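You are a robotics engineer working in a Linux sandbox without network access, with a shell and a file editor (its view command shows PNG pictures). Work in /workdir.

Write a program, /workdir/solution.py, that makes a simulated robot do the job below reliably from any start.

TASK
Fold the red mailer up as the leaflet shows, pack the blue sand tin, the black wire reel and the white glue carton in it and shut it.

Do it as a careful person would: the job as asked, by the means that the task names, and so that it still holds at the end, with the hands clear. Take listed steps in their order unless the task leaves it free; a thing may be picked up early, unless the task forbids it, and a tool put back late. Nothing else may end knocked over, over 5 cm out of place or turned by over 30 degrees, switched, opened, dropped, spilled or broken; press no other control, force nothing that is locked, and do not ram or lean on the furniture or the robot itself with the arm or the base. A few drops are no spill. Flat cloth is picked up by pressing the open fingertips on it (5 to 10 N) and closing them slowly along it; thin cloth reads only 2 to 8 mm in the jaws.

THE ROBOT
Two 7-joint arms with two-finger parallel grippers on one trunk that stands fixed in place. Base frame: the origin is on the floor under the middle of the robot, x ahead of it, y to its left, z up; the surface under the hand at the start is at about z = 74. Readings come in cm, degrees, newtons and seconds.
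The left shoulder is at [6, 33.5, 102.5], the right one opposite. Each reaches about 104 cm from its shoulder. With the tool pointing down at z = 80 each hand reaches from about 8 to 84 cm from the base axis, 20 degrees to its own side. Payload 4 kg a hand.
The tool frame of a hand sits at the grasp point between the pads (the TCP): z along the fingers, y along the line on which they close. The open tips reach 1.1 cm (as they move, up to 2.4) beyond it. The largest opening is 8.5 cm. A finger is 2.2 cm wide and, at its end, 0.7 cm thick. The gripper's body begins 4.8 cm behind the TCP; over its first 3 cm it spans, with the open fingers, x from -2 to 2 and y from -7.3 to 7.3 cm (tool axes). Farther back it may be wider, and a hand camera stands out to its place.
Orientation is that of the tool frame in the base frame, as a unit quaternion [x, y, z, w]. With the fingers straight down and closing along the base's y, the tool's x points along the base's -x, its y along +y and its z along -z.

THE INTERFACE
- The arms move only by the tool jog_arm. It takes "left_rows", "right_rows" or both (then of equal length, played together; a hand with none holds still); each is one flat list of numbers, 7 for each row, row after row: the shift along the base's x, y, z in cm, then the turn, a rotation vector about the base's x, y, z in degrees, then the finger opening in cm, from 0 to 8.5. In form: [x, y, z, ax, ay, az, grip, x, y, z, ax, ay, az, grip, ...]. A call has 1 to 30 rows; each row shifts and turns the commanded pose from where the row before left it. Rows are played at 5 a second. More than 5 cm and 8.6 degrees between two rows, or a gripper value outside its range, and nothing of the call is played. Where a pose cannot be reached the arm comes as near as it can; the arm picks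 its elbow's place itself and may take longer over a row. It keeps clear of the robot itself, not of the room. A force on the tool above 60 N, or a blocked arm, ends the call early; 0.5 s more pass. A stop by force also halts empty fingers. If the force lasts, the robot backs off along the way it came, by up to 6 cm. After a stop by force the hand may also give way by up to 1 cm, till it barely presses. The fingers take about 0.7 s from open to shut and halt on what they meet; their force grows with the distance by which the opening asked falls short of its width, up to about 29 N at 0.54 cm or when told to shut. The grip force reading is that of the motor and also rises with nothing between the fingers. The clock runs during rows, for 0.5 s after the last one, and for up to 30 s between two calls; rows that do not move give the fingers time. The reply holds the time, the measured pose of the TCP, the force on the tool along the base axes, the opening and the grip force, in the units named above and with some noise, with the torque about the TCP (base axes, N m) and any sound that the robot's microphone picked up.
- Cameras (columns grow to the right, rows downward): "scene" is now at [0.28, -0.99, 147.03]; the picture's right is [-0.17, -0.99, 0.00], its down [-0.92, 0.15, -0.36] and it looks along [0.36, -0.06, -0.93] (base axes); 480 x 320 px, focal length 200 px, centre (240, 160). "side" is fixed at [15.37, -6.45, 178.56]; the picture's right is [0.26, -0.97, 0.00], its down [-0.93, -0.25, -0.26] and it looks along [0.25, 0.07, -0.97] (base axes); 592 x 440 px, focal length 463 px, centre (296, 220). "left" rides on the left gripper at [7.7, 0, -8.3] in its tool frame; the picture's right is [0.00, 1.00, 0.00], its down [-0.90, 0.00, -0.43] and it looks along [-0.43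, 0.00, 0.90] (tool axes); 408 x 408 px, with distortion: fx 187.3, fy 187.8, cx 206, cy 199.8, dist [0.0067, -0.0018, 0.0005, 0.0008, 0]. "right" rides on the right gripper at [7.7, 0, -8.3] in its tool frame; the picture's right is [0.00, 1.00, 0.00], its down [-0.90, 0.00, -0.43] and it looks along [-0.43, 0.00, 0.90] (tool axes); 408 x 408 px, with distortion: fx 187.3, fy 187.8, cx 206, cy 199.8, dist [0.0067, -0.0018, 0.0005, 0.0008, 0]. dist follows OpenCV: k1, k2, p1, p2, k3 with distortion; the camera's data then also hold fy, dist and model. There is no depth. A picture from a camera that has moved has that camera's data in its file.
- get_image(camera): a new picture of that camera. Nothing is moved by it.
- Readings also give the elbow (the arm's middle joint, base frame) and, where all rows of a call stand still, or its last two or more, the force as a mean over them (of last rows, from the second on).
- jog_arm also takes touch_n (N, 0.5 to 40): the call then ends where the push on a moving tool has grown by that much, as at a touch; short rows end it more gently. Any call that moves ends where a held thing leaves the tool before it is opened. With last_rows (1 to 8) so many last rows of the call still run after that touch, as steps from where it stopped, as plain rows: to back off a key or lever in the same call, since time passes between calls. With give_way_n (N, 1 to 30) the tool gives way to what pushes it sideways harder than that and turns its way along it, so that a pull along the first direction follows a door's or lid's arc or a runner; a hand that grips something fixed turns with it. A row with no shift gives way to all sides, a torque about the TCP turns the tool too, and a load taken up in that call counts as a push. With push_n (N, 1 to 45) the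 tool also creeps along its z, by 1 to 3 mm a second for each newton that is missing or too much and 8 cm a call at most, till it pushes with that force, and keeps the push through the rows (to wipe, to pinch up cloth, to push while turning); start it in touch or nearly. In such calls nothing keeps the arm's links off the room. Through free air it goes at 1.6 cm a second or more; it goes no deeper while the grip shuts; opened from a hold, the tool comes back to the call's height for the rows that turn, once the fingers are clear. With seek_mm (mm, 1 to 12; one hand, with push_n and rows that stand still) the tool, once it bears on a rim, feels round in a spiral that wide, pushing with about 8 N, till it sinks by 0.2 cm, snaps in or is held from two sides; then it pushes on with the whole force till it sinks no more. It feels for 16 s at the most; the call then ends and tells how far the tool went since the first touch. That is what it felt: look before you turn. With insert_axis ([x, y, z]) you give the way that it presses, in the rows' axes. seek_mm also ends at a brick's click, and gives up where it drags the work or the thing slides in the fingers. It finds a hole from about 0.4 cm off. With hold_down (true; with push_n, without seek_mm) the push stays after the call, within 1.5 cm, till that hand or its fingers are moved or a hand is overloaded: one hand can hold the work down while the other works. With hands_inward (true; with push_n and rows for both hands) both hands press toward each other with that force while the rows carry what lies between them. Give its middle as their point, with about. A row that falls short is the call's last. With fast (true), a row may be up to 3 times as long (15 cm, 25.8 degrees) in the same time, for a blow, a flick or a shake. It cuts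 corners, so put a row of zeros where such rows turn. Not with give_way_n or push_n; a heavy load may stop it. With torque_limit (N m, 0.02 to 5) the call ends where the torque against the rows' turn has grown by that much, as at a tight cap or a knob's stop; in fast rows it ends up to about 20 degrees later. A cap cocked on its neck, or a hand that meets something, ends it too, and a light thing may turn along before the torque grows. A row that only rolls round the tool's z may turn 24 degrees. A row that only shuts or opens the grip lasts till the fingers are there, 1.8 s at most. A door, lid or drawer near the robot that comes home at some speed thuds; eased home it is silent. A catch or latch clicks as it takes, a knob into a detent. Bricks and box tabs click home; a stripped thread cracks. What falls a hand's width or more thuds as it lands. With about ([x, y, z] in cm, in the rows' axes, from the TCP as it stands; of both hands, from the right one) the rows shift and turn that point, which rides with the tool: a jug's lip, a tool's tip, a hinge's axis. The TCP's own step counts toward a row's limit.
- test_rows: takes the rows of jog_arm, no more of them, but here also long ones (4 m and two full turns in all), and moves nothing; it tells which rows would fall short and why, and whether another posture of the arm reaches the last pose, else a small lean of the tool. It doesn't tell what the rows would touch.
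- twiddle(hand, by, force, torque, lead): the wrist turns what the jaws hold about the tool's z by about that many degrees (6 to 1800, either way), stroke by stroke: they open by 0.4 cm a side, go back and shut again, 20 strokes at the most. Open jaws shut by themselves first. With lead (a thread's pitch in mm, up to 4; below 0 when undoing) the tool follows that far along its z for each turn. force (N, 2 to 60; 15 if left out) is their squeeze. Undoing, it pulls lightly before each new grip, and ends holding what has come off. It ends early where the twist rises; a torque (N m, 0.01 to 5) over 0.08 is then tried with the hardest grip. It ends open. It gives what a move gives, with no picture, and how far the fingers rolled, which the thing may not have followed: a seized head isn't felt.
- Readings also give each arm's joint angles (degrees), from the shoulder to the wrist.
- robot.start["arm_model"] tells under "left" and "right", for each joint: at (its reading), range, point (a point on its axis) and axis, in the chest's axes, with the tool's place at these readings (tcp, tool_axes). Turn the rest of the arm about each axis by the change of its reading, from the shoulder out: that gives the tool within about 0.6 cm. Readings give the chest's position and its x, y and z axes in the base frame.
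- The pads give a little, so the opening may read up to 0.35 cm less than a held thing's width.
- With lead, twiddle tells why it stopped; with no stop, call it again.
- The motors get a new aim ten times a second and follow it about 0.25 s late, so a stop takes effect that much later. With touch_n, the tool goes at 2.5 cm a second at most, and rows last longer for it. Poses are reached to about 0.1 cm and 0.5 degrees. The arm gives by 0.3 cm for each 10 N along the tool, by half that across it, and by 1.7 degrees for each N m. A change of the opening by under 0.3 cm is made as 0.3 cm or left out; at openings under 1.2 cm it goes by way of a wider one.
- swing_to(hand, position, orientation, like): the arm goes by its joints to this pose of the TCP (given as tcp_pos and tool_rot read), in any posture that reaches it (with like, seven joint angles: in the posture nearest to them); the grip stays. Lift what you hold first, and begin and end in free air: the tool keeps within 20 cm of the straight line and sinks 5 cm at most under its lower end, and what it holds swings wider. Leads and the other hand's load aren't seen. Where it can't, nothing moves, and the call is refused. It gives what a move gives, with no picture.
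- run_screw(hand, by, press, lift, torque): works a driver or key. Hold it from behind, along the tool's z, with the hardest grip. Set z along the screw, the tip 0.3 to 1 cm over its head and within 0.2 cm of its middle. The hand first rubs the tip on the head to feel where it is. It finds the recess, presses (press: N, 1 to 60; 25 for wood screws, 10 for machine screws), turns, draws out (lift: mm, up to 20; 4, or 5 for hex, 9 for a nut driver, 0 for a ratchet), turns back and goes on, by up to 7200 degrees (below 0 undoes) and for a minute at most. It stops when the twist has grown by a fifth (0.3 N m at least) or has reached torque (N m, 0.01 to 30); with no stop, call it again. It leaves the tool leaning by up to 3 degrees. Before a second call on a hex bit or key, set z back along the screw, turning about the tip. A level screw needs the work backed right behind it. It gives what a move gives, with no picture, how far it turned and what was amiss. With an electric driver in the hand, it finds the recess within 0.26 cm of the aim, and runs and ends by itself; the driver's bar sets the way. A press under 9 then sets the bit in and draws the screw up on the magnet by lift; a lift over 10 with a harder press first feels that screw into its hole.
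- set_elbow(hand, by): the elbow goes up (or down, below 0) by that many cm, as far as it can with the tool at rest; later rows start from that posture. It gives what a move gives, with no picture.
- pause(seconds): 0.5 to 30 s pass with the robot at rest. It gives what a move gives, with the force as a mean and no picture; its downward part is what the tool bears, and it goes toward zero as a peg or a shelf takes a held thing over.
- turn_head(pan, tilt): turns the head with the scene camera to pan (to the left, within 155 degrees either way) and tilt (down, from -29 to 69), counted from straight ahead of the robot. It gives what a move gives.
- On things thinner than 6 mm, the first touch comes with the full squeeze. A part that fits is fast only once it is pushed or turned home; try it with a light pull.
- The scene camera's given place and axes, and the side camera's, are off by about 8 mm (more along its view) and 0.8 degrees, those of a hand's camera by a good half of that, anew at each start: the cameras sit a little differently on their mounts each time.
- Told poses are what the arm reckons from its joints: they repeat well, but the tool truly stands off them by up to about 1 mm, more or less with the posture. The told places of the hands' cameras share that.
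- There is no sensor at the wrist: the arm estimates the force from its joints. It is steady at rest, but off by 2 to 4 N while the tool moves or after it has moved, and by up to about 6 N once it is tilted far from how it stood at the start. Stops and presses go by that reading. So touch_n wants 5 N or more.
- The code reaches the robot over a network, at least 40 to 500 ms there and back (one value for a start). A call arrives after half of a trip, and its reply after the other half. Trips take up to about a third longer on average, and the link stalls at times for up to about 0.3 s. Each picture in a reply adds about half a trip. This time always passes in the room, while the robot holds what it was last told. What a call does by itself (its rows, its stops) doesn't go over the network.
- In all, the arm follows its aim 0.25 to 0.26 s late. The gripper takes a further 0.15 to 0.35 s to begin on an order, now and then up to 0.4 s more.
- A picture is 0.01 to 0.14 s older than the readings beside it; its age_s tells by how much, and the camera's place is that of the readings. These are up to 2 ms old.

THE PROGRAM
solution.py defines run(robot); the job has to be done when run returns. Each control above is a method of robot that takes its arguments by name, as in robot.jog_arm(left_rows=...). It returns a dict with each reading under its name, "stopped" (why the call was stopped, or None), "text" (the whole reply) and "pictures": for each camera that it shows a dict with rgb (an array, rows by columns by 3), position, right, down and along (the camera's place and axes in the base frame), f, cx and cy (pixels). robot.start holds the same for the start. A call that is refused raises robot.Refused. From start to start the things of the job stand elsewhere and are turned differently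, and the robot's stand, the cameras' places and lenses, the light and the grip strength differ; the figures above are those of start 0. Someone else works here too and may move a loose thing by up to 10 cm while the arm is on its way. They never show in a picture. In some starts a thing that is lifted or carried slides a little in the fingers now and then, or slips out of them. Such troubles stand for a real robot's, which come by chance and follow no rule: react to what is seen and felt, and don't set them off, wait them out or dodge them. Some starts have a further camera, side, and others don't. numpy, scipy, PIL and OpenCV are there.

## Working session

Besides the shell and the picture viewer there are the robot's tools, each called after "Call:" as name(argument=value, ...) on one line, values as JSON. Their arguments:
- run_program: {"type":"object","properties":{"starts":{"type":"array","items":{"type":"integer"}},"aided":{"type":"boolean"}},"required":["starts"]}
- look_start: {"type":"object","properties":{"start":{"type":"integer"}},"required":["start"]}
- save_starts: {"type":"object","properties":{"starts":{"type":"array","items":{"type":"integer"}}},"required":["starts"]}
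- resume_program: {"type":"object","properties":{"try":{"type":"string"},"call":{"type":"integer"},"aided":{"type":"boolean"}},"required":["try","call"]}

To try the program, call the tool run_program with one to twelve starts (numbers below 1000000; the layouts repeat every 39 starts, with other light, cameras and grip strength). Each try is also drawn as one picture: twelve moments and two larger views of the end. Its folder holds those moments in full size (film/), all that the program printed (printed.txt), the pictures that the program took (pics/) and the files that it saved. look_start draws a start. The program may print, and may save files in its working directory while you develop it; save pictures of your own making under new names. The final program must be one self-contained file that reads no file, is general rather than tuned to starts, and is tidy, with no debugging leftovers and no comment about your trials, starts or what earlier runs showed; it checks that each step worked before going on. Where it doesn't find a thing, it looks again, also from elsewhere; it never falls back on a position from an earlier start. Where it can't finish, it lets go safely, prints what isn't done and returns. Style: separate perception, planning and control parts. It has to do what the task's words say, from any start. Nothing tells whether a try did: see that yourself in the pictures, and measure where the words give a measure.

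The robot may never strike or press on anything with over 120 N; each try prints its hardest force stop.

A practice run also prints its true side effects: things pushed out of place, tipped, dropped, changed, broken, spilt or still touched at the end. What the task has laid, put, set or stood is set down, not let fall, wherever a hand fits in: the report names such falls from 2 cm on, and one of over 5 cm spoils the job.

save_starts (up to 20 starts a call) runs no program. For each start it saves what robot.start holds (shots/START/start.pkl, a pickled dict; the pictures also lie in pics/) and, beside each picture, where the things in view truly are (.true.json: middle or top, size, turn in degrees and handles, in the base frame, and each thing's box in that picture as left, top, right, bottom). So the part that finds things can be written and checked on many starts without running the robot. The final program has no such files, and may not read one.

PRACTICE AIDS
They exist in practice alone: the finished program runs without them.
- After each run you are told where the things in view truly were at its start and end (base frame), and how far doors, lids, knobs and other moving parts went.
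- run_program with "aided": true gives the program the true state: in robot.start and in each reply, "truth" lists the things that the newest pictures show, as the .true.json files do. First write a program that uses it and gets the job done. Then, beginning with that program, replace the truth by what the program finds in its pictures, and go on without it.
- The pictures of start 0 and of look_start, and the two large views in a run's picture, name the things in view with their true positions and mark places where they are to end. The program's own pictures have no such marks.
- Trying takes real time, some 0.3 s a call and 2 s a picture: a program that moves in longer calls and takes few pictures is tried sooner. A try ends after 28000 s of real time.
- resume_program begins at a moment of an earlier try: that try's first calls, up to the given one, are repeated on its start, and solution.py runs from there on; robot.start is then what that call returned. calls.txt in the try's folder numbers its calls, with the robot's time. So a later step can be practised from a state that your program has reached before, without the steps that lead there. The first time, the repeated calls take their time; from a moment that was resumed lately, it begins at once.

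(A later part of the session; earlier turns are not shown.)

Call:
run_program(starts=[131,139,141,142,144,146,147,148,149,150,152,155], aided=true)

```text
start 131: the program ran to its end; ended at 784 s after 351 calls; force stops 0; side effects: none; picture: runs/040_start131/film.png
truly, at the start (base frame, cm): red mailer middle [44.3, 15.8, 74.1], turned -86.0 degrees; blue sand tin middle [42.4, -14.3, 76.5], turned 173.0 degrees; red mailer inside top [44.7, 15.9, 74.3], turned -86.0 degrees; black wire reel middle [41.5, -21.8, 76.3], turned 173.0 degrees; white glue carton middle [40.7, -28.9, 76.3], turned 173.0 degrees; red mailer left back ear middle [52.0, 27.8, 74.1], turned to 0.0 degrees (shut 90.0, open 0.0); red mailer back wall middle [52.9, 16.4, 74.1], turned to -0.0 degrees (shut 90.0, open 0.0); refill goods board middle [41.6, -21.4, 74.5], turned 173.0 degrees; red mailer left outer wall middle [43.5, 28.1, 74.1], turned to -0.0 degrees (shut 90.0, open 0.0); red mailer left wall top middle [43.3, 31.3, 74.1], turned to 0.0 degrees (shut 90.0, open 0.0); red mailer left lid wing middle [60.7, 27.2, 74.1], turned to 0.0 degrees (shut 90.0, open 0.0); red mailer lid middle [61.2, 16.9, 74.1], turned to -0.0 degrees (shut 90.0, open 0.0); red mailer left inner wall middle [43.1, 34.5, 74.1], turned to 0.0 degrees (shut 90.0, open 0.0); red mailer left front ear middle [35.2, 26.8, 74.1], turned to -0.0 degrees (shut 90.0, open 0.0); red mailer front wall middle [35.8, 15.3, 74.1], turned to 0.0 degrees (shut 90.0, open 0.0); red mailer right back ear middle [53.5, 4.9, 74.1], turned to 0.0 degrees (shut 90.0, open 0.0)
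truly, at the end (base frame, cm): red mailer middle [49.0, 14.5, 74.1], turned -179.0 degrees; blue sand tin middle [45.0, 12.2, 75.8], turned -127.0 degrees; red mailer inside top [49.0, 14.1, 74.3], turned -179.0 degrees; black wire reel middle [51.7, 11.9, 75.6], turned -135.0 degrees; white glue carton middle [49.0, 17.2, 75.6], turned -180.0 degrees; red mailer front wall middle [49.0, 20.2, 77.0], turned to 89.2 degrees (shut 90.0, open 0.0); red mailer back wall middle [49.1, 8.9, 77.1], turned to 91.3 degrees (shut 90.0, open 0.0); red mailer tuck flap middle [49.0, 19.9, 76.9], turned to 88.4 degrees (shut 90.0, open 0.0); red mailer lid middle [49.0, 14.5, 79.7], turned to 91.2 degrees (shut 90.0, open 0.0); red mailer left wall top middle [58.1, 14.6, 80.0], turned to 86.7 degrees (shut 90.0, open 0.0); red mailer right wall top middle [40.0, 14.4, 79.9], turned to 92.6 degrees (shut 90.0, open 0.0); red mailer left front ear middle [58.0, 17.8, 77.0], turned to 89.5 degrees (shut 90.0, open 0.0); red mailer right front ear middle [40.0, 17.6, 77.0], turned to 89.5 degrees (shut 90.0, open 0.0); red mailer right back ear middle [40.1, 11.3, 76.9], turned to 89.5 degrees (shut 90.0, open 0.0); red mailer left back ear middle [58.1, 11.5, 76.9], turned to 89.5 degrees (shut 90.0, open 0.0); red mailer left lid wing middle [57.2, 14.6, 77.6], turned to 90.0 degrees (shut 90.0, open 0.0)
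truly, parts that move: red mailer left back ear turns from 90 (shut) to 0 (open) degrees: 0 at the start, -76 to 151.5 on the way, 89.5 at the end; red mailer back wall turns from 90 (shut) to 0 (open) degrees: -0 at the start, -0 to 161.6 on the way, 91.3 at the end; red mailer left outer wall turns from 90 (shut) to 0 (open) degrees: -0 at the start, -0 to 90.5 on the way, 89.5 at the end; red mailer left wall top turns from 90 (shut) to 0 (open) degrees: 0 at the start, 0 to 98.6 on the way, 86.7 at the end; red mailer left lid wing turns from 90 (shut) to 0 (open) degrees: 0 at the start, 0 to 154.6 on the way, 90 at the end; red mailer lid turns from 90 (shut) to 0 (open) degrees: -0 at the start, -13.9 to 91.2 on the way, 91.2 at the end; red mailer left inner wall turns from 90 (shut) to 0 (open) degrees: 0 at the start, 0 to 108.7 on the way, 92.6 at the end; red mailer left front ear turns from 90 (shut) to 0 (open) degrees: -0 at the start, -78.9 to 144.3 on the way, 89.5 at the end
DONE t=783

start 139: the program ran to its end; ended at 894 s after 343 calls; force stops 0; side effects: none; picture: runs/040_start139/film.png
truly, at the start (base frame, cm): red mailer middle [32.6, 15.4, 74.1], turned -84.0 degrees; blue sand tin middle [30.7, -17.6, 76.5], turned -67.0 degrees; red mailer inside top [33.0, 15.5, 74.3], turned -84.0 degrees; black wire reel middle [37.7, -14.6, 76.3], turned -67.0 degrees; white glue carton middle [44.2, -11.9, 76.3], turned -67.0 degrees; red mailer left lid wing middle [48.5, 27.4, 74.1], turned to 0.0 degrees (shut 90.0, open 0.0); refill goods board middle [37.3, -14.8, 74.5], turned -67.0 degrees; red mailer lid middle [49.4, 17.1, 74.1], turned to -0.0 degrees (shut 90.0, open 0.0); red mailer tuck flap middle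 [57.4, 17.9, 74.1], turned to -0.0 degrees (shut 90.0, open 0.0); red mailer left back ear middle [39.8, 27.7, 74.1], turned to 0.0 degrees (shut 90.0, open 0.0); red mailer back wall middle [41.1, 16.3, 74.1], turned to -0.0 degrees (shut 90.0, open 0.0); red mailer right inner wall middle [34.4, -3.1, 74.1], turned to 0.0 degrees (shut 90.0, open 0.0); red mailer right back ear middle [42.1, 4.9, 74.1], turned to 0.0 degrees (shut 90.0, open 0.0); red mailer right lid wing middle [50.6, 6.9, 74.1], turned to 0.0 degrees (shut 90.0, open 0.0); red mailer left outer wall middle [31.4, 27.6, 74.1], turned to -0.0 degrees (shut 90.0, open 0.0); red mailer left wall top middle [31.0, 30.9, 74.1], turned to 0.0 degrees (shut 90.0, open 0.0)
truly, at the end (base frame, cm): red mailer middle [49.0, 18.0, 74.1], turned -180.0 degrees; blue sand tin middle [44.9, 15.3, 75.8], turned 4.0 degrees; red mailer inside top [49.0, 17.6, 74.3], turned -180.0 degrees; black wire reel middle [51.7, 15.5, 75.6], turned 3.0 degrees; white glue carton middle [49.0, 20.5, 75.6], turned 1.0 degrees; red mailer back wall middle [49.0, 12.4, 77.1], turned to 91.1 degrees (shut 90.0, open 0.0); red mailer front wall middle [48.9, 23.7, 77.0], turned to 89.3 degrees (shut 90.0, open 0.0); red mailer tuck flap middle [48.9, 23.4, 76.9], turned to 88.3 degrees (shut 90.0, open 0.0); red mailer lid middle [49.0, 18.0, 79.7], turned to 91.3 degrees (shut 90.0, open 0.0); red mailer right wall top middle [40.0, 18.0, 79.9], turned to 92.8 degrees (shut 90.0, open 0.0); red mailer left wall top middle [58.0, 18.1, 80.0], turned to 87.9 degrees (shut 90.0, open 0.0); red mailer left front ear middle [58.0, 21.2, 76.9], turned to 89.5 degrees (shut 90.0, open 0.0); red mailer right back ear middle [40.0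, 14.9, 76.9], turned to 89.5 degrees (shut 90.0, open 0.0); red mailer left back ear middle [58.0, 14.9, 76.9], turned to 89.5 degrees (shut 90.0, open 0.0); red mailer right front ear middle [39.9, 21.2, 76.9], turned to 89.5 degrees (shut 90.0, open 0.0); red mailer right lid wing middle [40.7, 17.9, 77.6], turned to 88.9 degrees (shut 90.0, open 0.0)
truly, parts that move: red mailer left lid wing turns from 90 (shut) to 0 (open) degrees: 0 at the start, 0 to 154.3 on the way, 90 at the end; red mailer lid turns from 90 (shut) to 0 (open) degrees: -0 at the start, -16.2 to 91.3 on the way, 91.3 at the end; red mailer tuck flap turns from 90 (shut) to 0 (open) degrees: -0 at the start, -0.3 to 112.2 on the way, 88.3 at the end; red mailer left back ear turns from 90 (shut) to 0 (open) degrees: 0 at the start, -78.8 to 154.6 on the way, 89.5 at the end; red mailer back wall turns from 90 (shut) to 0 (open) degrees: -0 at the start, -0 to 162.9 on the way, 91.1 at the end; red mailer right inner wall turns from 90 (shut) to 0 (open) degrees: 0 at the start, 0 to 108.2 on the way, 86.5 at the end; red mailer right back ear turns from 90 (shut) to 0 (open) degrees: 0 at the start, -78.8 to 148.4 on the way, 89.5 at the end; red mailer right lid wing turns from 90 (shut) to 0 (open) degrees: 0 at the start, -3.8 to 153.2 on the way, 88.9 at the end
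DONE t=893

start 141: the program ran to its end; ended at 774 s after 345 calls; force stops 0; side effects: none; picture: runs/040_start141/film.png
truly, at the start (base frame, cm): red mailer middle [52.6, 14.1, 74.1], turned -114.0 degrees; blue sand tin middle [48.4, -15.1, 76.5], turned -178.0 degrees; red mailer inside top [53.0, 13.9, 74.3], turned -114.0 degrees; black wire reel middle [48.6, -22.7, 76.3], turned -178.0 degrees; white glue carton middle [48.9, -29.8, 76.3], turned -178.0 degrees; refill goods board middle [48.6, -22.3, 74.5], turned -178.0 degrees; red mailer front wall middle [44.8, 17.6, 74.1], turned to 0.0 degrees (shut 90.0, open 0.0); red mailer left front ear middle [49.7, 28.0, 74.1], turned to -0.0 degrees (shut 90.0, open 0.0); red mailer left outer wall middle [57.6, 25.3, 74.1], turned to -0.0 degrees (shut 90.0, open 0.0); red mailer left wall top middle [59.0, 28.2, 74.1], turned to 0.0 degrees (shut 90.0, open 0.0); red mailer back wall middle [60.4, 10.6, 74.1], turned to -0.0 degrees (shut 90.0, open 0.0); red mailer left inner wall middle [60.3, 31.1, 74.1], turned to 0.0 degrees (shut 90.0, open 0.0); red mailer left back ear middle [65.0, 21.1, 74.1], turned to 0.0 degrees (shut 90.0, open 0.0); red mailer right front ear middle [40.2, 7.1, 74.1], turned to -0.0 degrees (shut 90.0, open 0.0); red mailer right outer wall middle [47.6, 2.9, 74.1], turned to -0.0 degrees (shut 90.0, open 0.0); red mailer right wall top middle [46.2, 0.0, 74.1], turned to 0.0 degrees (shut 90.0, open 0.0)
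truly, at the end (base frame, cm): red mailer middle [49.2, 14.0, 74.1], turned -180.0 degrees; blue sand tin middle [44.7, 11.5, 75.8], turned -126.0 degrees; red mailer inside top [49.2, 13.6, 74.3], turned -180.0 degrees; black wire reel middle [51.5, 11.4, 75.6], turned -128.0 degrees; white glue carton middle [48.9, 16.3, 75.6], turned -180.0 degrees; red mailer back wall middle [49.2, 8.4, 77.1], turned to 91.2 degrees (shut 90.0, open 0.0); red mailer front wall middle [49.2, 19.7, 77.0], turned to 89.2 degrees (shut 90.0, open 0.0); red mailer tuck flap middle [49.2, 19.4, 76.9], turned to 88.3 degrees (shut 90.0, open 0.0); red mailer lid middle [49.2, 14.0, 79.7], turned to 91.2 degrees (shut 90.0, open 0.0); red mailer left wall top middle [58.2, 14.0, 80.0], turned to 81.7 degrees (shut 90.0, open 0.0); red mailer right wall top middle [40.2, 14.0, 80.0], turned to 88.8 degrees (shut 90.0, open 0.0); red mailer left front ear middle [58.2, 17.2, 77.0], turned to 89.5 degrees (shut 90.0, open 0.0); red mailer left back ear middle [58.2, 10.9, 76.9], turned to 89.5 degrees (shut 90.0, open 0.0); red mailer right front ear middle [40.2, 17.2, 77.0], turned to 89.5 degrees (shut 90.0, open 0.0); red mailer right back ear middle [40.2, 10.9, 76.9], turned to 89.5 degrees (shut 90.0, open 0.0); red mailer left lid wing middle [57.4, 14.0, 77.6], turned to 90.3 degrees (shut 90.0, open 0.0)
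truly, parts that move: red mailer front wall turns from 90 (shut) to 0 (open) degrees: 0 at the start, 0 to 161.4 on the way, 89.2 at the end; red mailer left front ear turns from 90 (shut) to 0 (open) degrees: -0 at the start, -78.8 to 155.4 on the way, 89.5 at the end; red mailer left outer wall turns from 90 (shut) to 0 (open) degrees: -0 at the start, -0 to 90.5 on the way, 89.6 at the end; red mailer left wall top turns from 90 (shut) to 0 (open) degrees: 0 at the start, 0 to 99.5 on the way, 81.7 at the end; red mailer back wall turns from 90 (shut) to 0 (open) degrees: -0 at the start, -0.1 to 160.5 on the way, 91.2 at the end; red mailer left inner wall turns from 90 (shut) to 0 (open) degrees: 0 at the start, 0 to 109.1 on the way, 97.5 at the end; red mailer left back ear turns from 90 (shut) to 0 (open) degrees: 0 at the start, -72.5 to 154.5 on the way, 89.5 at the end; red mailer right front ear turns from 90 (shut) to 0 (open) degrees: -0 at the start, -78.8 to 142.8 on the way, 89.5 at the end
DONE t=774

start 142: the program ran to its end; ended at 746 s after 324 calls; force stops 0; side effects: none; picture: runs/040_start142/film.png
truly, at the start (base frame, cm): red mailer middle [45.3, 17.6, 74.1], turned -70.0 degrees; blue sand tin middle [37.8, -17.4, 76.5], turned -158.0 degrees; red mailer inside top [45.7, 17.8, 74.3], turned -70.0 degrees; black wire reel middle [40.6, -24.4, 76.3], turned -158.0 degrees; white glue carton middle [43.3, -31.0, 76.3], turned -158.0 degrees; refill goods board middle [40.5, -24.1, 74.5], turned -158.0 degrees; red mailer front wall middle [37.3, 14.6, 74.1], turned to 0.0 degrees (shut 90.0, open 0.0); red mailer right inner wall middle [51.8, 0.1, 74.1], turned to 0.0 degrees (shut 90.0, open 0.0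); red mailer right outer wall middle [49.6, 6.1, 74.1], turned to -0.0 degrees (shut 90.0, open 0.0); red mailer right front ear middle [41.4, 3.9, 74.1], turned to -0.0 degrees (shut 90.0, open 0.0); red mailer back wall middle [53.3, 20.6, 74.1], turned to -0.0 degrees (shut 90.0, open 0.0); red mailer right wall top middle [50.7, 3.1, 74.1], turned to 0.0 degrees (shut 90.0, open 0.0); red mailer right back ear middle [57.2, 9.8, 74.1], turned to 0.0 degrees (shut 90.0, open 0.0); red mailer left outer wall middle [41.0, 29.1, 74.1], turned to -0.0 degrees (shut 90.0, open 0.0); red mailer left front ear middle [33.4, 25.4, 74.1], turned to -0.0 degrees (shut 90.0, open 0.0); red mailer left back ear middle [49.2, 31.3, 74.1], turned to 0.0 degrees (shut 90.0, open 0.0)
truly, at the end (base frame, cm): red mailer middle [48.9, 12.1, 74.1], turned 179.0 degrees; blue sand tin middle [44.7, 9.6, 75.8], turned -47.0 degrees; black wire reel middle [51.5, 9.6, 75.6], turned -49.0 degrees; white glue carton middle [49.0, 14.6, 75.6], turned -1.0 degrees; red mailer front wall middle [49.0, 17.8, 77.0], turned to 89.2 degrees (shut 90.0, open 0.0); red mailer back wall middle [48.8, 6.5, 77.1], turned to 91.2 degrees (shut 90.0, open 0.0); red mailer tuck flap middle [49.0, 17.5, 76.9], turned to 88.3 degrees (shut 90.0, open 0.0); red mailer lid middle [48.9, 12.1, 79.7], turned to 91.2 degrees (shut 90.0, open 0.0); red mailer left wall top middle [57.9, 12.0, 80.0], turned to 88.3 degrees (shut 90.0, open 0.0); red mailer right wall top middle [39.9, 12.3, 80.0], turned to 90.3 degrees (shut 90.0, open 0.0); red mailer right front ear middle [39.9, 15.5, 77.0], turned to 89.5 degrees (shut 90.0, open 0.0); red mailer left back ear middle [57.8, 8.9, 76.9], turned to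 89.5 degrees (shut 90.0, open 0.0); red mailer left front ear middle [57.9, 15.2, 77.0], turned to 89.5 degrees (shut 90.0, open 0.0); red mailer right back ear middle [39.8, 9.2, 76.9], turned to 89.5 degrees (shut 90.0, open 0.0); red mailer left lid wing middle [57.1, 12.0, 77.6], turned to 88.9 degrees (shut 90.0, open 0.0); red mailer right lid wing middle [40.7, 12.2, 77.6], turned to 91.4 degrees (shut 90.0, open 0.0)
truly, parts that move: red mailer front wall turns from 90 (shut) to 0 (open) degrees: 0 at the start, 0 to 161.6 on the way, 89.2 at the end; red mailer right inner wall turns from 90 (shut) to 0 (open) degrees: 0 at the start, 0 to 110 on the way, 89 at the end; red mailer right outer wall turns from 90 (shut) to 0 (open) degrees: -0 at the start, -0.2 to 90.5 on the way, 89.5 at the end; red mailer right front ear turns from 90 (shut) to 0 (open) degrees: -0 at the start, -78.9 to 145.4 on the way, 89.5 at the end; red mailer back wall turns from 90 (shut) to 0 (open) degrees: -0 at the start, -0.1 to 160.7 on the way, 91.2 at the end; red mailer right wall top turns from 90 (shut) to 0 (open) degrees: 0 at the start, 0 to 98.4 on the way, 90.3 at the end; red mailer right back ear turns from 90 (shut) to 0 (open) degrees: 0 at the start, -73.2 to 150.4 on the way, 89.5 at the end; red mailer left outer wall turns from 90 (shut) to 0 (open) degrees: -0 at the start, -0.1 to 90.5 on the way, 89.5 at the end
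DONE t=745

start 144: the program ran to its end; ended at 788 s after 344 calls; force stops 0; side effects: none; picture: runs/040_start144/film.png
truly, at the start (base frame, cm): red mailer middle [43.8, 11.2, 74.1], turned -124.0 degrees; blue sand tin middle [53.2, -15.1, 76.5], turned -179.0 degrees; red mailer inside top [44.1, 11.0, 74.3], turned -124.0 degrees; black wire reel middle [53.3, -22.7, 76.3], turned -179.0 degrees; white glue carton middle [53.4, -29.8, 76.3], turned -179.0 degrees; refill goods board middle [53.3, -22.3, 74.5], turned -179.0 degrees; red mailer back wall middle [50.9, 6.4, 74.1], turned to -0.0 degrees (shut 90.0, open 0.0); red mailer front wall middle [36.7, 15.9, 74.1], turned to 0.0 degrees (shut 90.0, open 0.0); red mailer right outer wall middle [37.0, 1.0, 74.1], turned to -0.0 degrees (shut 90.0, open 0.0); red mailer right back ear middle [44.4, -3.0, 74.1], turned to 0.0 degrees (shut 90.0, open 0.0); red mailer left outer wall middle [50.6, 21.4, 74.1], turned to -0.0 degrees (shut 90.0, open 0.0); red mailer left back ear middle [57.2, 16.0, 74.1], turned to 0.0 degrees (shut 90.0, open 0.0); red mailer right wall top middle [35.1, -1.7, 74.1], turned to 0.0 degrees (shut 90.0, open 0.0); red mailer lid middle [57.9, 1.8, 74.1], turned to -0.0 degrees (shut 90.0, open 0.0); red mailer right front ear middle [30.4, 6.4, 74.1], turned to -0.0 degrees (shut 90.0, open 0.0); red mailer left front ear middle [43.2, 25.4, 74.1], turned to -0.0 degrees (shut 90.0, open 0.0)
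truly, at the end (base frame, cm): red mailer middle [48.9, 13.4, 74.1], turned 180.0 degrees; blue sand tin middle [44.9, 10.9, 75.8], turned -110.0 degrees; red mailer inside top [48.9, 13.0, 74.3], turned 180.0 degrees; black wire reel middle [51.5, 10.7, 75.6], turned -130.0 degrees; white glue carton middle [48.9, 15.7, 75.6], turned 179.0 degrees; red mailer back wall middle [48.9, 7.8, 77.1], turned to 91.2 degrees (shut 90.0, open 0.0); red mailer front wall middle [48.9, 19.1, 77.0], turned to 89.2 degrees (shut 90.0, open 0.0); red mailer tuck flap middle [48.9, 18.8, 76.9], turned to 88.4 degrees (shut 90.0, open 0.0); red mailer lid middle [48.9, 13.3, 79.7], turned to 91.2 degrees (shut 90.0, open 0.0); red mailer left wall top middle [57.9, 13.4, 80.0], turned to 86.2 degrees (shut 90.0, open 0.0); red mailer right wall top middle [39.8, 13.4, 79.9], turned to 92.6 degrees (shut 90.0, open 0.0); red mailer right back ear middle [39.8, 10.3, 76.9], turned to 89.5 degrees (shut 90.0, open 0.0); red mailer left front ear middle [57.9, 16.6, 77.0], turned to 89.5 degrees (shut 90.0, open 0.0); red mailer left back ear middle [57.9, 10.3, 76.9], turned to 89.5 degrees (shut 90.0, open 0.0); red mailer right front ear middle [39.9, 16.6, 77.0], turned to 89.5 degrees (shut 90.0, open 0.0); red mailer right lid wing middle [40.7, 13.3, 77.6], turned to 89.9 degrees (shut 90.0, open 0.0)
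truly, parts that move: red mailer back wall turns from 90 (shut) to 0 (open) degrees: -0 at the start, -0 to 160.5 on the way, 91.2 at the end; red mailer front wall turns from 90 (shut) to 0 (open) degrees: 0 at the start, 0 to 161.7 on the way, 89.2 at the end; red mailer right outer wall turns from 90 (shut) to 0 (open) degrees: -0 at the start, -0.2 to 90.5 on the way, 89.5 at the end; red mailer right back ear turns from 90 (shut) to 0 (open) degrees: 0 at the start, -72.3 to 152.9 on the way, 89.5 at the end; red mailer left outer wall turns from 90 (shut) to 0 (open) degrees: -0 at the start, -0 to 90.5 on the way, 89.5 at the end; red mailer left back ear turns from 90 (shut) to 0 (open) degrees: 0 at the start, -72.3 to 151 on the way, 89.5 at the end; red mailer right wall top turns from 90 (shut) to 0 (open) degrees: 0 at the start, 0 to 99 on the way, 92.6 at the end; red mailer lid turns from 90 (shut) to 0 (open) degrees: -0 at the start, -11.9 to 91.2 on the way, 91.2 at the end
DONE t=788

start 146: the program ran to its end; ended at 762 s after 341 calls; force stops 0; side effects: none; picture: runs/040_start146/film.png
truly, at the start (base frame, cm): red mailer middle [33.9, 10.3, 74.1], turned -106.0 degrees; blue sand tin middle [31.2, -27.1, 76.5], turned -26.0 degrees; red mailer inside top [34.3, 10.1, 74.3], turned -106.0 degrees; black wire reel middle [34.6, -20.3, 76.3], turned -26.0 degrees; white glue carton middle [37.8, -14.0, 76.3], turned -26.0 degrees; refill goods board middle [34.4, -20.7, 74.5], turned -26.0 degrees; red mailer back wall middle [42.2, 7.9, 74.1], turned to -0.0 degrees (shut 90.0, open 0.0); red mailer lid middle [50.2, 5.7, 74.1], turned to -0.0 degrees (shut 90.0, open 0.0); red mailer right lid wing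 middle [47.5, -4.3, 74.1], turned to 0.0 degrees (shut 90.0, open 0.0); red mailer left back ear middle [45.1, 19.0, 74.1], turned to 0.0 degrees (shut 90.0, open 0.0); red mailer left lid wing middle [53.1, 15.6, 74.1], turned to 0.0 degrees (shut 90.0, open 0.0); red mailer right back ear middle [38.9, -3.1, 74.1], turned to 0.0 degrees (shut 90.0, open 0.0); red mailer tuck flap middle [57.9, 3.5, 74.1], turned to -0.0 degrees (shut 90.0, open 0.0); red mailer left outer wall middle [37.2, 22.1, 74.1], turned to -0.0 degrees (shut 90.0, open 0.0); red mailer right inner wall middle [28.9, -7.7, 74.1], turned to 0.0 degrees (shut 90.0, open 0.0); red mailer left wall top middle [38.1, 25.2, 74.1], turned to 0.0 degrees (shut 90.0, open 0.0)
truly, at the end (base frame, cm): red mailer middle [48.9, 14.6, 74.1], turned -180.0 degrees; blue sand tin middle [45.0, 12.0, 75.8], turned 46.0 degrees; red mailer inside top [48.9, 14.2, 74.3], turned -180.0 degrees; black wire reel middle [51.6, 12.0, 75.6], turned 45.0 degrees; white glue carton middle [49.0, 17.3, 75.6], turned 1.0 degrees; red mailer back wall middle [48.9, 9.1, 77.1], turned to 91.2 degrees (shut 90.0, open 0.0); red mailer front wall middle [48.9, 20.3, 77.0], turned to 89.2 degrees (shut 90.0, open 0.0); red mailer tuck flap middle [48.9, 20.0, 76.9], turned to 88.3 degrees (shut 90.0, open 0.0); red mailer lid middle [48.9, 14.6, 79.7], turned to 91.2 degrees (shut 90.0, open 0.0); red mailer left wall top middle [57.9, 14.7, 80.0], turned to 87.8 degrees (shut 90.0, open 0.0); red mailer right wall top middle [39.9, 14.6, 79.9], turned to 91.3 degrees (shut 90.0, open 0.0); red mailer left back ear middle [57.9, 11.6, 76.9], turned to 89.5 degrees (shut 90.0, open 0.0); red mailer right back ear middle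 [39.9, 11.5, 76.9], turned to 89.5 degrees (shut 90.0, open 0.0); red mailer left front ear middle [57.9, 17.9, 77.0], turned to 89.5 degrees (shut 90.0, open 0.0); red mailer right front ear middle [39.9, 17.8, 77.0], turned to 89.5 degrees (shut 90.0, open 0.0); red mailer left lid wing middle [57.1, 14.7, 77.6], turned to 89.1 degrees (shut 90.0, open 0.0)
truly, parts that move: red mailer back wall turns from 90 (shut) to 0 (open) degrees: -0 at the start, -0 to 160.1 on the way, 91.2 at the end; red mailer lid turns from 90 (shut) to 0 (open) degrees: -0 at the start, -11.2 to 91.2 on the way, 91.2 at the end; red mailer right lid wing turns from 90 (shut) to 0 (open) degrees: 0 at the start, -4.1 to 157 on the way, 91 at the end; red mailer left back ear turns from 90 (shut) to 0 (open) degrees: 0 at the start, -71.1 to 152.3 on the way, 89.5 at the end; red mailer left lid wing turns from 90 (shut) to 0 (open) degrees: 0 at the start, 0 to 153.7 on the way, 89.1 at the end; red mailer right back ear turns from 90 (shut) to 0 (open) degrees: 0 at the start, -71.1 to 150.8 on the way, 89.5 at the end; red mailer tuck flap turns from 90 (shut) to 0 (open) degrees: -0 at the start, -0 to 112.9 on the way, 88.3 at the end; red mailer left outer wall turns from 90 (shut) to 0 (open) degrees: -0 at the start, -0 to 90.5 on the way, 89.5 at the end
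DONE t=761

start 147: the program ran to its end; ended at 816 s after 357 calls; force stops 1, the hardest at 60 N; side effects: none; picture: runs/040_start147/film.png
truly, at the start (base frame, cm): red mailer middle [40.4, 3.6, 74.1], turned -85.0 degrees; blue sand tin middle [41.1, -23.9, 76.5], turned -96.0 degrees; red mailer inside top [40.8, 3.6, 74.3], turned -85.0 degrees; black wire reel middle [48.6, -24.7, 76.3], turned -96.0 degrees; white glue carton middle [55.7, -25.4, 76.3], turned -96.0 degrees; red mailer back wall middle [48.9, 4.3, 74.1], turned to -0.0 degrees (shut 90.0, open 0.0); red mailer left back ear middle [47.8, 15.7, 74.1], turned to 0.0 degrees (shut 90.0, open 0.0); red mailer lid middle [57.3, 5.0, 74.1], turned to -0.0 degrees (shut 90.0, open 0.0); red mailer left outer wall middle [39.3, 15.8, 74.1], turned to -0.0 degrees (shut 90.0, open 0.0); red mailer right back ear middle [49.8, -7.2, 74.1], turned to 0.0 degrees (shut 90.0, open 0.0); red mailer front wall middle [31.9, 2.8, 74.1], turned to 0.0 degrees (shut 90.0, open 0.0); red mailer left lid wing middle [56.5, 15.3, 74.1], turned to 0.0 degrees (shut 90.0, open 0.0); red mailer left wall top middle [39.1, 19.0, 74.1], turned to 0.0 degrees (shut 90.0, open 0.0); red mailer right outer wall middle [41.4, -8.6, 74.1], turned to -0.0 degrees (shut 90.0, open 0.0); red mailer right lid wing middle [58.3, -5.3, 74.1], turned to 0.0 degrees (shut 90.0, open 0.0); red mailer left front ear middle [31.0, 14.3, 74.1], turned to -0.0 degrees (shut 90.0, open 0.0)
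truly, at the end (base frame, cm): red mailer middle [49.2, 12.2, 74.1], turned 180.0 degrees; blue sand tin middle [45.2, 9.7, 75.8], turned -27.0 degrees; black wire reel middle [51.8, 9.6, 75.6], turned -27.0 degrees; white glue carton middle [49.1, 14.8, 75.6], turned 1.0 degrees; red mailer back wall middle [49.2, 6.6, 77.1], turned to 91.2 degrees (shut 90.0, open 0.0); red mailer front wall middle [49.3, 17.9, 77.0], turned to 89.2 degrees (shut 90.0, open 0.0); red mailer tuck flap middle [49.3, 17.6, 76.9], turned to 88.4 degrees (shut 90.0, open 0.0); red mailer lid middle [49.2, 12.2, 79.7], turned to 91.2 degrees (shut 90.0, open 0.0); red mailer left wall top middle [58.3, 12.1, 80.0], turned to 89.4 degrees (shut 90.0, open 0.0); red mailer right wall top middle [40.2, 12.3, 79.9], turned to 92.2 degrees (shut 90.0, open 0.0); red mailer right front ear middle [40.2, 15.5, 77.0], turned to 89.5 degrees (shut 90.0, open 0.0); red mailer left back ear middle [58.2, 9.0, 76.9], turned to 89.5 degrees (shut 90.0, open 0.0); red mailer right back ear middle [40.2, 9.2, 76.9], turned to 89.5 degrees (shut 90.0, open 0.0); red mailer left front ear middle [58.3, 15.3, 77.0], turned to 89.5 degrees (shut 90.0, open 0.0); red mailer left lid wing middle [57.4, 12.1, 77.6], turned to 89.9 degrees (shut 90.0, open 0.0); red mailer right lid wing middle [41.0, 12.2, 77.6], turned to 88.9 degrees (shut 90.0, open 0.0)
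truly, parts that move: red mailer back wall turns from 90 (shut) to 0 (open) degrees: -0 at the start, -0 to 162.4 on the way, 91.2 at the end; red mailer left back ear turns from 90 (shut) to 0 (open) degrees: 0 at the start, -78.6 to 154.1 on the way, 89.5 at the end; red mailer lid turns from 90 (shut) to 0 (open) degrees: -0 at the start, -15.3 to 91.2 on the way, 91.2 at the end; red mailer left outer wall turns from 90 (shut) to 0 (open) degrees: -0 at the start, -0.2 to 90.5 on the way, 89.5 at the end; red mailer right back ear turns from 90 (shut) to 0 (open) degrees: 0 at the start, -78.6 to 146.1 on the way, 89.5 at the end; red mailer front wall turns from 90 (shut) to 0 (open) degrees: 0 at the start, 0 to 161.8 on the way, 89.2 at the end; red mailer left lid wing turns from 90 (shut) to 0 (open) degrees: 0 at the start, 0 to 154.8 on the way, 89.9 at the end; red mailer left wall top turns from 90 (shut) to 0 (open) degrees: 0 at the start, -0.1 to 99.2 on the way, 89.4 at the end
Backing off: stopped in row 5 (left hand): the force on the tool passed its limit at 60 N (the readings are from after the stop); the commanded pose is now the measured one
DONE t=816

start 148: the program ran to its end; ended at 808 s after 327 calls; force stops 0; side effects: none; picture: runs/040_start148/film.png
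truly, at the start (base frame, cm): red mailer middle [33.2, 9.3, 74.1], turned -94.0 degrees; blue sand tin middle [41.6, -21.3, 76.5], turned 78.0 degrees; red mailer inside top [33.6, 9.3, 74.3], turned -94.0 degrees; black wire reel middle [34.2, -19.8, 76.3], turned 78.0 degrees; white glue carton middle [27.2, -18.4, 76.3], turned 78.0 degrees; red mailer lid middle [50.1, 8.2, 74.1], turned to -0.0 degrees (shut 90.0, open 0.0); red mailer tuck flap middle [58.1, 7.7, 74.1], turned to -0.0 degrees (shut 90.0, open 0.0); red mailer left lid wing middle [50.8, 18.5, 74.1], turned to 0.0 degrees (shut 90.0, open 0.0); mailer leaflet middle [76.2, 13.5, 87.3], turned -91.0 degrees; red mailer back wall middle [41.7, 8.8, 74.1], turned to -0.0 degrees (shut 90.0, open 0.0); red mailer right lid wing middle [49.5, -2.1, 74.1], turned to 0.0 degrees (shut 90.0, open 0.0); red mailer left back ear middle [42.3, 20.2, 74.1], turned to 0.0 degrees (shut 90.0, open 0.0); refill goods board middle [34.6, -19.9, 74.5], turned 78.0 degrees; red mailer right back ear middle [40.8, -2.7, 74.1], turned to 0.0 degrees (shut 90.0, open 0.0); red mailer left outer wall middle [34.0, 21.5, 74.1], turned to -0.0 degrees (shut 90.0, open 0.0); red mailer left wall top middle [34.2, 24.8, 74.1], turned to 0.0 degrees (shut 90.0, open 0.0)
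truly, at the end (base frame, cm): red mailer middle [48.9, 12.5, 74.1], turned -179.0 degrees; blue sand tin middle [44.8, 9.9, 75.8], turned 151.0 degrees; red mailer inside top [48.9, 12.1, 74.3], turned -179.0 degrees; black wire reel middle [51.5, 10.0, 75.6], turned 150.0 degrees; white glue carton middle [48.6, 15.0, 75.6], turned -179.0 degrees; red mailer front wall middle [48.8, 18.2, 77.0], turned to 89.2 degrees (shut 90.0, open 0.0); red mailer tuck flap middle [48.8, 17.9, 76.9], turned to 88.4 degrees (shut 90.0, open 0.0); red mailer back wall middle [49.0, 6.9, 77.1], turned to 91.2 degrees (shut 90.0, open 0.0); red mailer lid middle [48.9, 12.4, 79.7], turned to 91.2 degrees (shut 90.0, open 0.0); red mailer left wall top middle [57.9, 12.6, 80.0], turned to 89.8 degrees (shut 90.0, open 0.0); red mailer right wall top middle [39.9, 12.3, 79.9], turned to 90.9 degrees (shut 90.0, open 0.0); red mailer left front ear middle [57.9, 15.8, 77.0], turned to 89.5 degrees (shut 90.0, open 0.0); red mailer right front ear middle [39.8, 15.5, 77.0], turned to 89.5 degrees (shut 90.0, open 0.0); red mailer right back ear middle [39.9, 9.2, 76.9], turned to 89.5 degrees (shut 90.0, open 0.0); red mailer left back ear middle [58.0, 9.5, 76.9], turned to 89.5 degrees (shut 90.0, open 0.0); red mailer left lid wing middle [57.1, 12.6, 77.6], turned to 89.4 degrees (shut 90.0, open 0.0)
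truly, parts that move: red mailer lid turns from 90 (shut) to 0 (open) degrees: -0 at the start, -16.1 to 91.2 on the way, 91.2 at the end; red mailer tuck flap turns from 90 (shut) to 0 (open) degrees: -0 at the start, -0 to 117.4 on the way, 88.4 at the end; red mailer left lid wing turns from 90 (shut) to 0 (open) degrees: 0 at the start, 0 to 153.6 on the way, 89.4 at the end; red mailer back wall turns from 90 (shut) to 0 (open) degrees: -0 at the start, -0.1 to 162.9 on the way, 91.2 at the end; red mailer right lid wing turns from 90 (shut) to 0 (open) degrees: 0 at the start, -4.5 to 154 on the way, 89.4 at the end; red mailer left back ear turns from 90 (shut) to 0 (open) degrees: 0 at the start, -78.8 to 151.7 on the way, 89.5 at the end; red mailer right back ear turns from 90 (shut) to 0 (open) degrees: 0 at the start, -78.8 to 153 on the way, 89.5 at the end; red mailer left outer wall turns from 90 (shut) to 0 (open) degrees: -0 at the start, -0 to 90.5 on the way, 89.5 at the end
DONE t=807

start 149: the program ran to its end; ended at 828 s after 346 calls; force stops 0; side effects: none; picture: runs/040_start149/film.png
truly, at the start (base frame, cm): red mailer middle [49.2, 16.8, 74.1], turned -98.0 degrees; blue sand tin middle [61.0, -28.5, 76.5], turned -13.0 degrees; red mailer inside top [49.6, 16.8, 74.3], turned -98.0 degrees; black wire reel middle [62.7, -21.1, 76.3], turned -13.0 degrees; white glue carton middle [64.3, -14.2, 76.3], turned -13.0 degrees; refill goods board middle [62.6, -21.5, 74.5], turned -13.0 degrees; red mailer back wall middle [57.7, 15.7, 74.1], turned to -0.0 degrees (shut 90.0, open 0.0); red mailer left outer wall middle [50.8, 28.9, 74.1], turned to -0.0 degrees (shut 90.0, open 0.0); red mailer front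 wall middle [40.7, 17.9, 74.1], turned to -0.0 degrees (shut 90.0, open 0.0); red mailer left back ear middle [59.0, 27.1, 74.1], turned to 0.0 degrees (shut 90.0, open 0.0); red mailer left wall top middle [51.2, 32.2, 74.1], turned to 0.0 degrees (shut 90.0, open 0.0); red mailer left front ear middle [42.4, 29.3, 74.1], turned to -0.0 degrees (shut 90.0, open 0.0); red mailer right inner wall middle [46.7, -1.7, 74.1], turned to 0.0 degrees (shut 90.0, open 0.0); red mailer left inner wall middle [51.7, 35.3, 74.1], turned to 0.0 degrees (shut 90.0, open 0.0); red mailer right outer wall middle [47.6, 4.7, 74.1], turned to -0.0 degrees (shut 90.0, open 0.0); red mailer lid middle [66.0, 14.6, 74.1], turned to -0.0 degrees (shut 90.0, open 0.0)
truly, at the end (base frame, cm): red mailer middle [48.9, 14.3, 74.1], turned 180.0 degrees; blue sand tin middle [44.8, 12.1, 75.8], turned 44.0 degrees; red mailer inside top [48.9, 13.9, 74.3], turned 180.0 degrees; black wire reel middle [51.5, 12.0, 75.6], turned 46.0 degrees; white glue carton middle [48.9, 17.0, 75.6], turned 0.0 degrees; red mailer back wall middle [48.9, 8.7, 77.1], turned to 91.1 degrees (shut 90.0, open 0.0); red mailer front wall middle [48.9, 20.0, 77.0], turned to 89.3 degrees (shut 90.0, open 0.0); red mailer tuck flap middle [48.9, 19.7, 76.9], turned to 88.3 degrees (shut 90.0, open 0.0); red mailer lid middle [48.9, 14.3, 79.7], turned to 91.3 degrees (shut 90.0, open 0.0); red mailer left wall top middle [57.9, 14.3, 80.0], turned to 83.6 degrees (shut 90.0, open 0.0); red mailer right wall top middle [39.9, 14.4, 79.9], turned to 91.5 degrees (shut 90.0, open 0.0); red mailer right front ear middle [39.9, 17.6, 76.9], turned to 89.5 degrees (shut 90.0, open 0.0); red mailer left back ear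 middle [57.9, 11.2, 76.9], turned to 89.5 degrees (shut 90.0, open 0.0); red mailer left front ear middle [57.9, 17.5, 76.9], turned to 89.5 degrees (shut 90.0, open 0.0); red mailer right back ear middle [39.9, 11.3, 76.9], turned to 89.5 degrees (shut 90.0, open 0.0); red mailer left lid wing middle [57.1, 14.2, 77.6], turned to 90.4 degrees (shut 90.0, open 0.0)
truly, parts that move: red mailer back wall turns from 90 (shut) to 0 (open) degrees: -0 at the start, -0.2 to 162.4 on the way, 91.1 at the end; red mailer left outer wall turns from 90 (shut) to 0 (open) degrees: -0 at the start, -0 to 90.5 on the way, 89.5 at the end; red mailer front wall turns from 90 (shut) to 0 (open) degrees: -0 at the start, -0 to 161.4 on the way, 89.3 at the end; red mailer left back ear turns from 90 (shut) to 0 (open) degrees: 0 at the start, -78.5 to 150.1 on the way, 89.5 at the end; red mailer left wall top turns from 90 (shut) to 0 (open) degrees: 0 at the start, 0 to 98.4 on the way, 83.6 at the end; red mailer left front ear turns from 90 (shut) to 0 (open) degrees: -0 at the start, -78.9 to 145.5 on the way, 89.5 at the end; red mailer right inner wall turns from 90 (shut) to 0 (open) degrees: 0 at the start, 0 to 108.3 on the way, 87.8 at the end; red mailer left inner wall turns from 90 (shut) to 0 (open) degrees: 0 at the start, 0 to 111.4 on the way, 95.7 at the end
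DONE t=827

start 150: the program ran to its end; ended at 828 s after 355 calls; force stops 0; side effects: none; picture: runs/040_start150/film.png
truly, at the start (base frame, cm): red mailer middle [36.5, 18.9, 74.1], turned -112.0 degrees; blue sand tin middle [41.7, -14.2, 76.5], turned 176.0 degrees; red mailer inside top [36.9, 18.7, 74.3], turned -112.0 degrees; black wire reel middle [41.2, -21.8, 76.3], turned 176.0 degrees; white glue carton middle [40.7, -28.9, 76.3], turned 176.0 degrees; red mailer left back ear middle [48.7, 26.3, 74.1], turned to 0.0 degrees (shut 90.0, open 0.0); red mailer left lid wing middle [56.2, 22.0, 74.1], turned to 0.0 degrees (shut 90.0, open 0.0); red mailer back wall middle [44.5, 15.6, 74.1], turned to -0.0 degrees (shut 90.0, open 0.0); red mailer lid middle [52.2, 12.5, 74.1], turned to -0.0 degrees (shut 90.0, open 0.0); red mailer left outer wall middle [41.2, 30.2, 74.1], turned to -0.0 degrees (shut 90.0, open 0.0); red mailer tuck flap middle [59.6, 9.4, 74.1], turned to -0.0 degrees (shut 90.0, open 0.0); red mailer left wall top middle [42.4, 33.2, 74.1], turned to 0.0 degrees (shut 90.0, open 0.0); red mailer left inner wall middle [43.6, 36.1, 74.1], turned to 0.0 degrees (shut 90.0, open 0.0); red mailer right lid wing middle [48.4, 2.9, 74.1], turned to 0.0 degrees (shut 90.0, open 0.0); red mailer right back ear middle [40.0, 5.1, 74.1], turned to 0.0 degrees (shut 90.0, open 0.0); refill goods board middle [41.2, -21.4, 74.5], turned 176.0 degrees
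truly, at the end (base frame, cm): red mailer middle [49.1, 15.0, 74.1], turned -180.0 degrees; blue sand tin middle [45.1, 12.3, 75.8], turned -123.0 degrees; red mailer inside top [49.1, 14.6, 74.3], turned -180.0 degrees; black wire reel middle [51.7, 12.3, 75.6], turned -112.0 degrees; white glue carton middle [49.0, 17.8, 75.6], turned 0.0 degrees; red mailer front wall middle [49.0, 20.7, 77.0], turned to 89.3 degrees (shut 90.0, open 0.0); red mailer tuck flap middle [49.0, 20.4, 76.9], turned to 88.3 degrees (shut 90.0, open 0.0); red mailer back wall middle [49.1, 9.4, 77.1], turned to 91.1 degrees (shut 90.0, open 0.0); red mailer lid middle [49.1, 14.9, 79.7], turned to 91.3 degrees (shut 90.0, open 0.0); red mailer left wall top middle [58.1, 15.0, 80.0], turned to 87.0 degrees (shut 90.0, open 0.0); red mailer right wall top middle [40.1, 14.9, 80.0], turned to 90.0 degrees (shut 90.0, open 0.0); red mailer left front ear middle [58.1, 18.2, 76.9], turned to 89.5 degrees (shut 90.0, open 0.0); red mailer right front ear middle [40.0, 18.1, 76.9], turned to 89.5 degrees (shut 90.0, open 0.0); red mailer left back ear middle [58.1, 11.9, 76.9], turned to 89.5 degrees (shut 90.0, open 0.0); red mailer right back ear middle [40.1, 11.8, 76.9], turned to 89.5 degrees (shut 90.0, open 0.0); red mailer left lid wing middle [57.3, 15.0, 77.6], turned to 88.9 degrees (shut 90.0, open 0.0)
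truly, parts that move: red mailer left back ear turns from 90 (shut) to 0 (open) degrees: 0 at the start, -74.1 to 152.2 on the way, 89.5 at the end; red mailer left lid wing turns from 90 (shut) to 0 (open) degrees: 0 at the start, 0 to 154.3 on the way, 88.9 at the end; red mailer back wall turns from 90 (shut) to 0 (open) degrees: -0 at the start, -0 to 161 on the way, 91.1 at the end; red mailer lid turns from 90 (shut) to 0 (open) degrees: -0 at the start, -12.8 to 91.3 on the way, 91.3 at the end; red mailer left outer wall turns from 90 (shut) to 0 (open) degrees: -0 at the start, -1 to 90.5 on the way, 89.5 at the end; red mailer tuck flap turns from 90 (shut) to 0 (open) degrees: -0 at the start, -0 to 115.1 on the way, 88.3 at the end; red mailer left wall top turns from 90 (shut) to 0 (open) degrees: 0 at the start, 0 to 98.6 on the way, 87 at the end; red mailer left inner wall turns from 90 (shut) to 0 (open) degrees: 0 at the start, 0 to 108 on the way, 92.3 at the end
Backing off: a hand met something
DONE t=828

start 152: the program ran to its end; ended at 786 s after 323 calls; force stops 0; side effects: none; picture: runs/040_start152/film.png
truly, at the start (base frame, cm): red mailer middle [32.3, 10.2, 74.1], turned -123.0 degrees; blue sand tin middle [43.8, -21.1, 76.5], turned 77.0 degrees; red mailer inside top [32.7, 10.0, 74.3], turned -123.0 degrees; black wire reel middle [36.4, -19.4, 76.3], turned 77.0 degrees; white glue carton middle [29.4, -17.9, 76.3], turned 77.0 degrees; red mailer left lid wing middle [52.3, 9.6, 74.1], turned to 0.0 degrees (shut 90.0, open 0.0); red mailer left back ear middle [45.7, 15.3, 74.1], turned to 0.0 degrees (shut 90.0, open 0.0); mailer leaflet middle [75.0, 14.5, 87.3], turned -90.0 degrees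; red mailer lid middle [46.6, 1.0, 74.1], turned to -0.0 degrees (shut 90.0, open 0.0); red mailer left outer wall middle [39.0, 20.5, 74.1], turned to -0.0 degrees (shut 90.0, open 0.0); red mailer left wall top middle [40.8, 23.2, 74.1], turned to 0.0 degrees (shut 90.0, open 0.0); red mailer back wall middle [39.5, 5.6, 74.1], turned to -0.0 degrees (shut 90.0, open 0.0); red mailer left inner wall middle [42.5, 25.9, 74.1], turned to 0.0 degrees (shut 90.0, open 0.0); red mailer tuck flap middle [53.3, -3.3, 74.1], turned to -0.0 degrees (shut 90.0, open 0.0); refill goods board middle [36.7, -19.5, 74.5], turned 77.0 degrees; red mailer left front ear middle [31.5, 24.5, 74.1], turned to -0.0 degrees (shut 90.0, open 0.0)
truly, at the end (base frame, cm): red mailer middle [49.1, 12.4, 74.1], turned -179.0 degrees; blue sand tin middle [44.8, 9.8, 75.8], turned 150.0 degrees; red mailer inside top [49.1, 12.0, 74.3], turned -179.0 degrees; black wire reel middle [51.7, 9.8, 75.6], turned 148.0 degrees; white glue carton middle [49.0, 15.0, 75.6], turned -179.0 degrees; red mailer back wall middle [49.2, 6.9, 77.1], turned to 91.3 degrees (shut 90.0, open 0.0); red mailer front wall middle [49.0, 18.1, 77.0], turned to 89.1 degrees (shut 90.0, open 0.0); red mailer tuck flap middle [49.0, 17.8, 76.9], turned to 88.4 degrees (shut 90.0, open 0.0); red mailer lid middle [49.1, 12.4, 79.7], turned to 91.1 degrees (shut 90.0, open 0.0); red mailer left wall top middle [58.1, 12.5, 80.0], turned to 90.0 degrees (shut 90.0, open 0.0); red mailer right wall top middle [40.1, 12.4, 79.9], turned to 92.9 degrees (shut 90.0, open 0.0); red mailer left front ear middle [58.1, 15.7, 77.0], turned to 89.5 degrees (shut 90.0, open 0.0); red mailer left back ear middle [58.1, 9.4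, 76.9], turned to 89.5 degrees (shut 90.0, open 0.0); red mailer right back ear middle [40.1, 9.3, 76.9], turned to 89.5 degrees (shut 90.0, open 0.0); red mailer right front ear middle [40.1, 15.6, 77.0], turned to 89.5 degrees (shut 90.0, open 0.0); red mailer left lid wing middle [57.2, 12.5, 77.6], turned to 91.8 degrees (shut 90.0, open 0.0)
truly, parts that move: red mailer left lid wing turns from 90 (shut) to 0 (open) degrees: 0 at the start, 0 to 157.7 on the way, 91.8 at the end; red mailer left back ear turns from 90 (shut) to 0 (open) degrees: 0 at the start, -71.5 to 150.9 on the way, 89.5 at the end; red mailer lid turns from 90 (shut) to 0 (open) degrees: -0 at the start, -11.4 to 91.1 on the way, 91.1 at the end; red mailer left outer wall turns from 90 (shut) to 0 (open) degrees: -0 at the start, -0 to 90.5 on the way, 89.5 at the end; red mailer left wall top turns from 90 (shut) to 0 (open) degrees: 0 at the start, -8.3 to 99.3 on the way, 90 at the end; red mailer back wall turns from 90 (shut) to 0 (open) degrees: -0 at the start, -0 to 160.2 on the way, 91.3 at the end; red mailer left inner wall turns from 90 (shut) to 0 (open) degrees: 0 at the start, -10.1 to 109.3 on the way, 89.3 at the end; red mailer tuck flap turns from 90 (shut) to 0 (open) degrees: -0 at the start, -0.1 to 114.4 on the way, 88.4 at the end
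DONE t=785

start 155: the program ran to its end; ended at 761 s after 326 calls; force stops 0; side effects: none; picture: runs/040_start155/film.png
truly, at the start (base frame, cm): red mailer middle [54.8, 10.6, 74.1], turned -84.0 degrees; blue sand tin middle [48.9, -29.7, 76.5], turned -40.0 degrees; red mailer inside top [55.2, 10.7, 74.3], turned -84.0 degrees; black wire reel middle [53.8, -23.9, 76.3], turned -40.0 degrees; white glue carton middle [58.4, -18.5, 76.3], turned -40.0 degrees; red mailer front wall middle [46.4, 9.7, 74.1], turned to 0.0 degrees (shut 90.0, open 0.0); refill goods board middle [53.5, -24.2, 74.5], turned -40.0 degrees; red mailer left front ear middle [45.3, 21.2, 74.1], turned to -0.0 degrees (shut 90.0, open 0.0); red mailer left outer wall middle [53.5, 22.8, 74.1], turned to -0.0 degrees (shut 90.0, open 0.0); red mailer right front ear middle [47.7, -1.7, 74.1], turned to -0.0 degrees (shut 90.0, open 0.0); red mailer left wall top middle [53.2, 26.0, 74.1], turned to 0.0 degrees (shut 90.0, open 0.0); red mailer right outer wall middle [56.1, -1.6, 74.1], turned to -0.0 degrees (shut 90.0, open 0.0); red mailer left inner wall middle [52.9, 29.2, 74.1], turned to 0.0 degrees (shut 90.0, open 0.0); red mailer back wall middle [63.4, 11.5, 74.1], turned to -0.0 degrees (shut 90.0, open 0.0); red mailer left back ear middle [62.0, 22.9, 74.1], turned to 0.0 degrees (shut 90.0, open 0.0); red mailer right wall top middle [56.5, -4.8, 74.1], turned to 0.0 degrees (shut 90.0, open 0.0)
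truly, at the end (base frame, cm): red mailer middle [49.3, 12.1, 74.1], turned 180.0 degrees; blue sand tin middle [45.3, 9.7, 75.8], turned 28.0 degrees; red mailer inside top [49.3, 11.7, 74.3], turned 180.0 degrees; black wire reel middle [52.0, 9.8, 75.6], turned 29.0 degrees; white glue carton middle [49.4, 14.6, 75.6], turned 1.0 degrees; red mailer front wall middle [49.3, 17.8, 77.0], turned to 89.3 degrees (shut 90.0, open 0.0); red mailer back wall middle [49.3, 6.5, 77.1], turned to 91.1 degrees (shut 90.0, open 0.0); red mailer tuck flap middle [49.3, 17.5, 76.9], turned to 88.2 degrees (shut 90.0, open 0.0); red mailer lid middle [49.3, 12.1, 79.7], turned to 91.3 degrees (shut 90.0, open 0.0); red mailer left wall top middle [58.3, 12.1, 80.0], turned to 90.2 degrees (shut 90.0, open 0.0); red mailer right wall top middle [40.3, 12.2, 79.9], turned to 92.8 degrees (shut 90.0, open 0.0); red mailer left front ear middle [58.3, 15.3, 76.9], turned to 89.5 degrees (shut 90.0, open 0.0); red mailer right front ear middle [40.3, 15.4, 76.9], turned to 89.5 degrees (shut 90.0, open 0.0); red mailer left back ear middle [58.3, 9.0, 76.9], turned to 89.5 degrees (shut 90.0, open 0.0); red mailer right back ear middle [40.3, 9.1, 76.9], turned to 89.5 degrees (shut 90.0, open 0.0); red mailer left lid wing middle [57.6, 12.1, 77.6], turned to 88.9 degrees (shut 90.0, open 0.0)
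truly, parts that move: red mailer front wall turns from 90 (shut) to 0 (open) degrees: 0 at the start, 0 to 161.6 on the way, 89.3 at the end; red mailer left front ear turns from 90 (shut) to 0 (open) degrees: -0 at the start, -78.9 to 144.9 on the way, 89.5 at the end; red mailer left outer wall turns from 90 (shut) to 0 (open) degrees: -0 at the start, -0 to 90.5 on the way, 89.5 at the end; red mailer right front ear turns from 90 (shut) to 0 (open) degrees: -0 at the start, -78.9 to 146.5 on the way, 89.5 at the end; red mailer left wall top turns from 90 (shut) to 0 (open) degrees: 0 at the start, -0.1 to 98.7 on the way, 90.2 at the end; red mailer right outer wall turns from 90 (shut) to 0 (open) degrees: -0 at the start, -0.2 to 90.7 on the way, 89.5 at the end; red mailer left inner wall turns from 90 (shut) to 0 (open) degrees: 0 at the start, 0 to 109.6 on the way, 89.1 at the end; red mailer back wall turns from 90 (shut) to 0 (open) degrees: -0 at the start, -0 to 161.9 on the way, 91.1 at the end
DONE t=760
```

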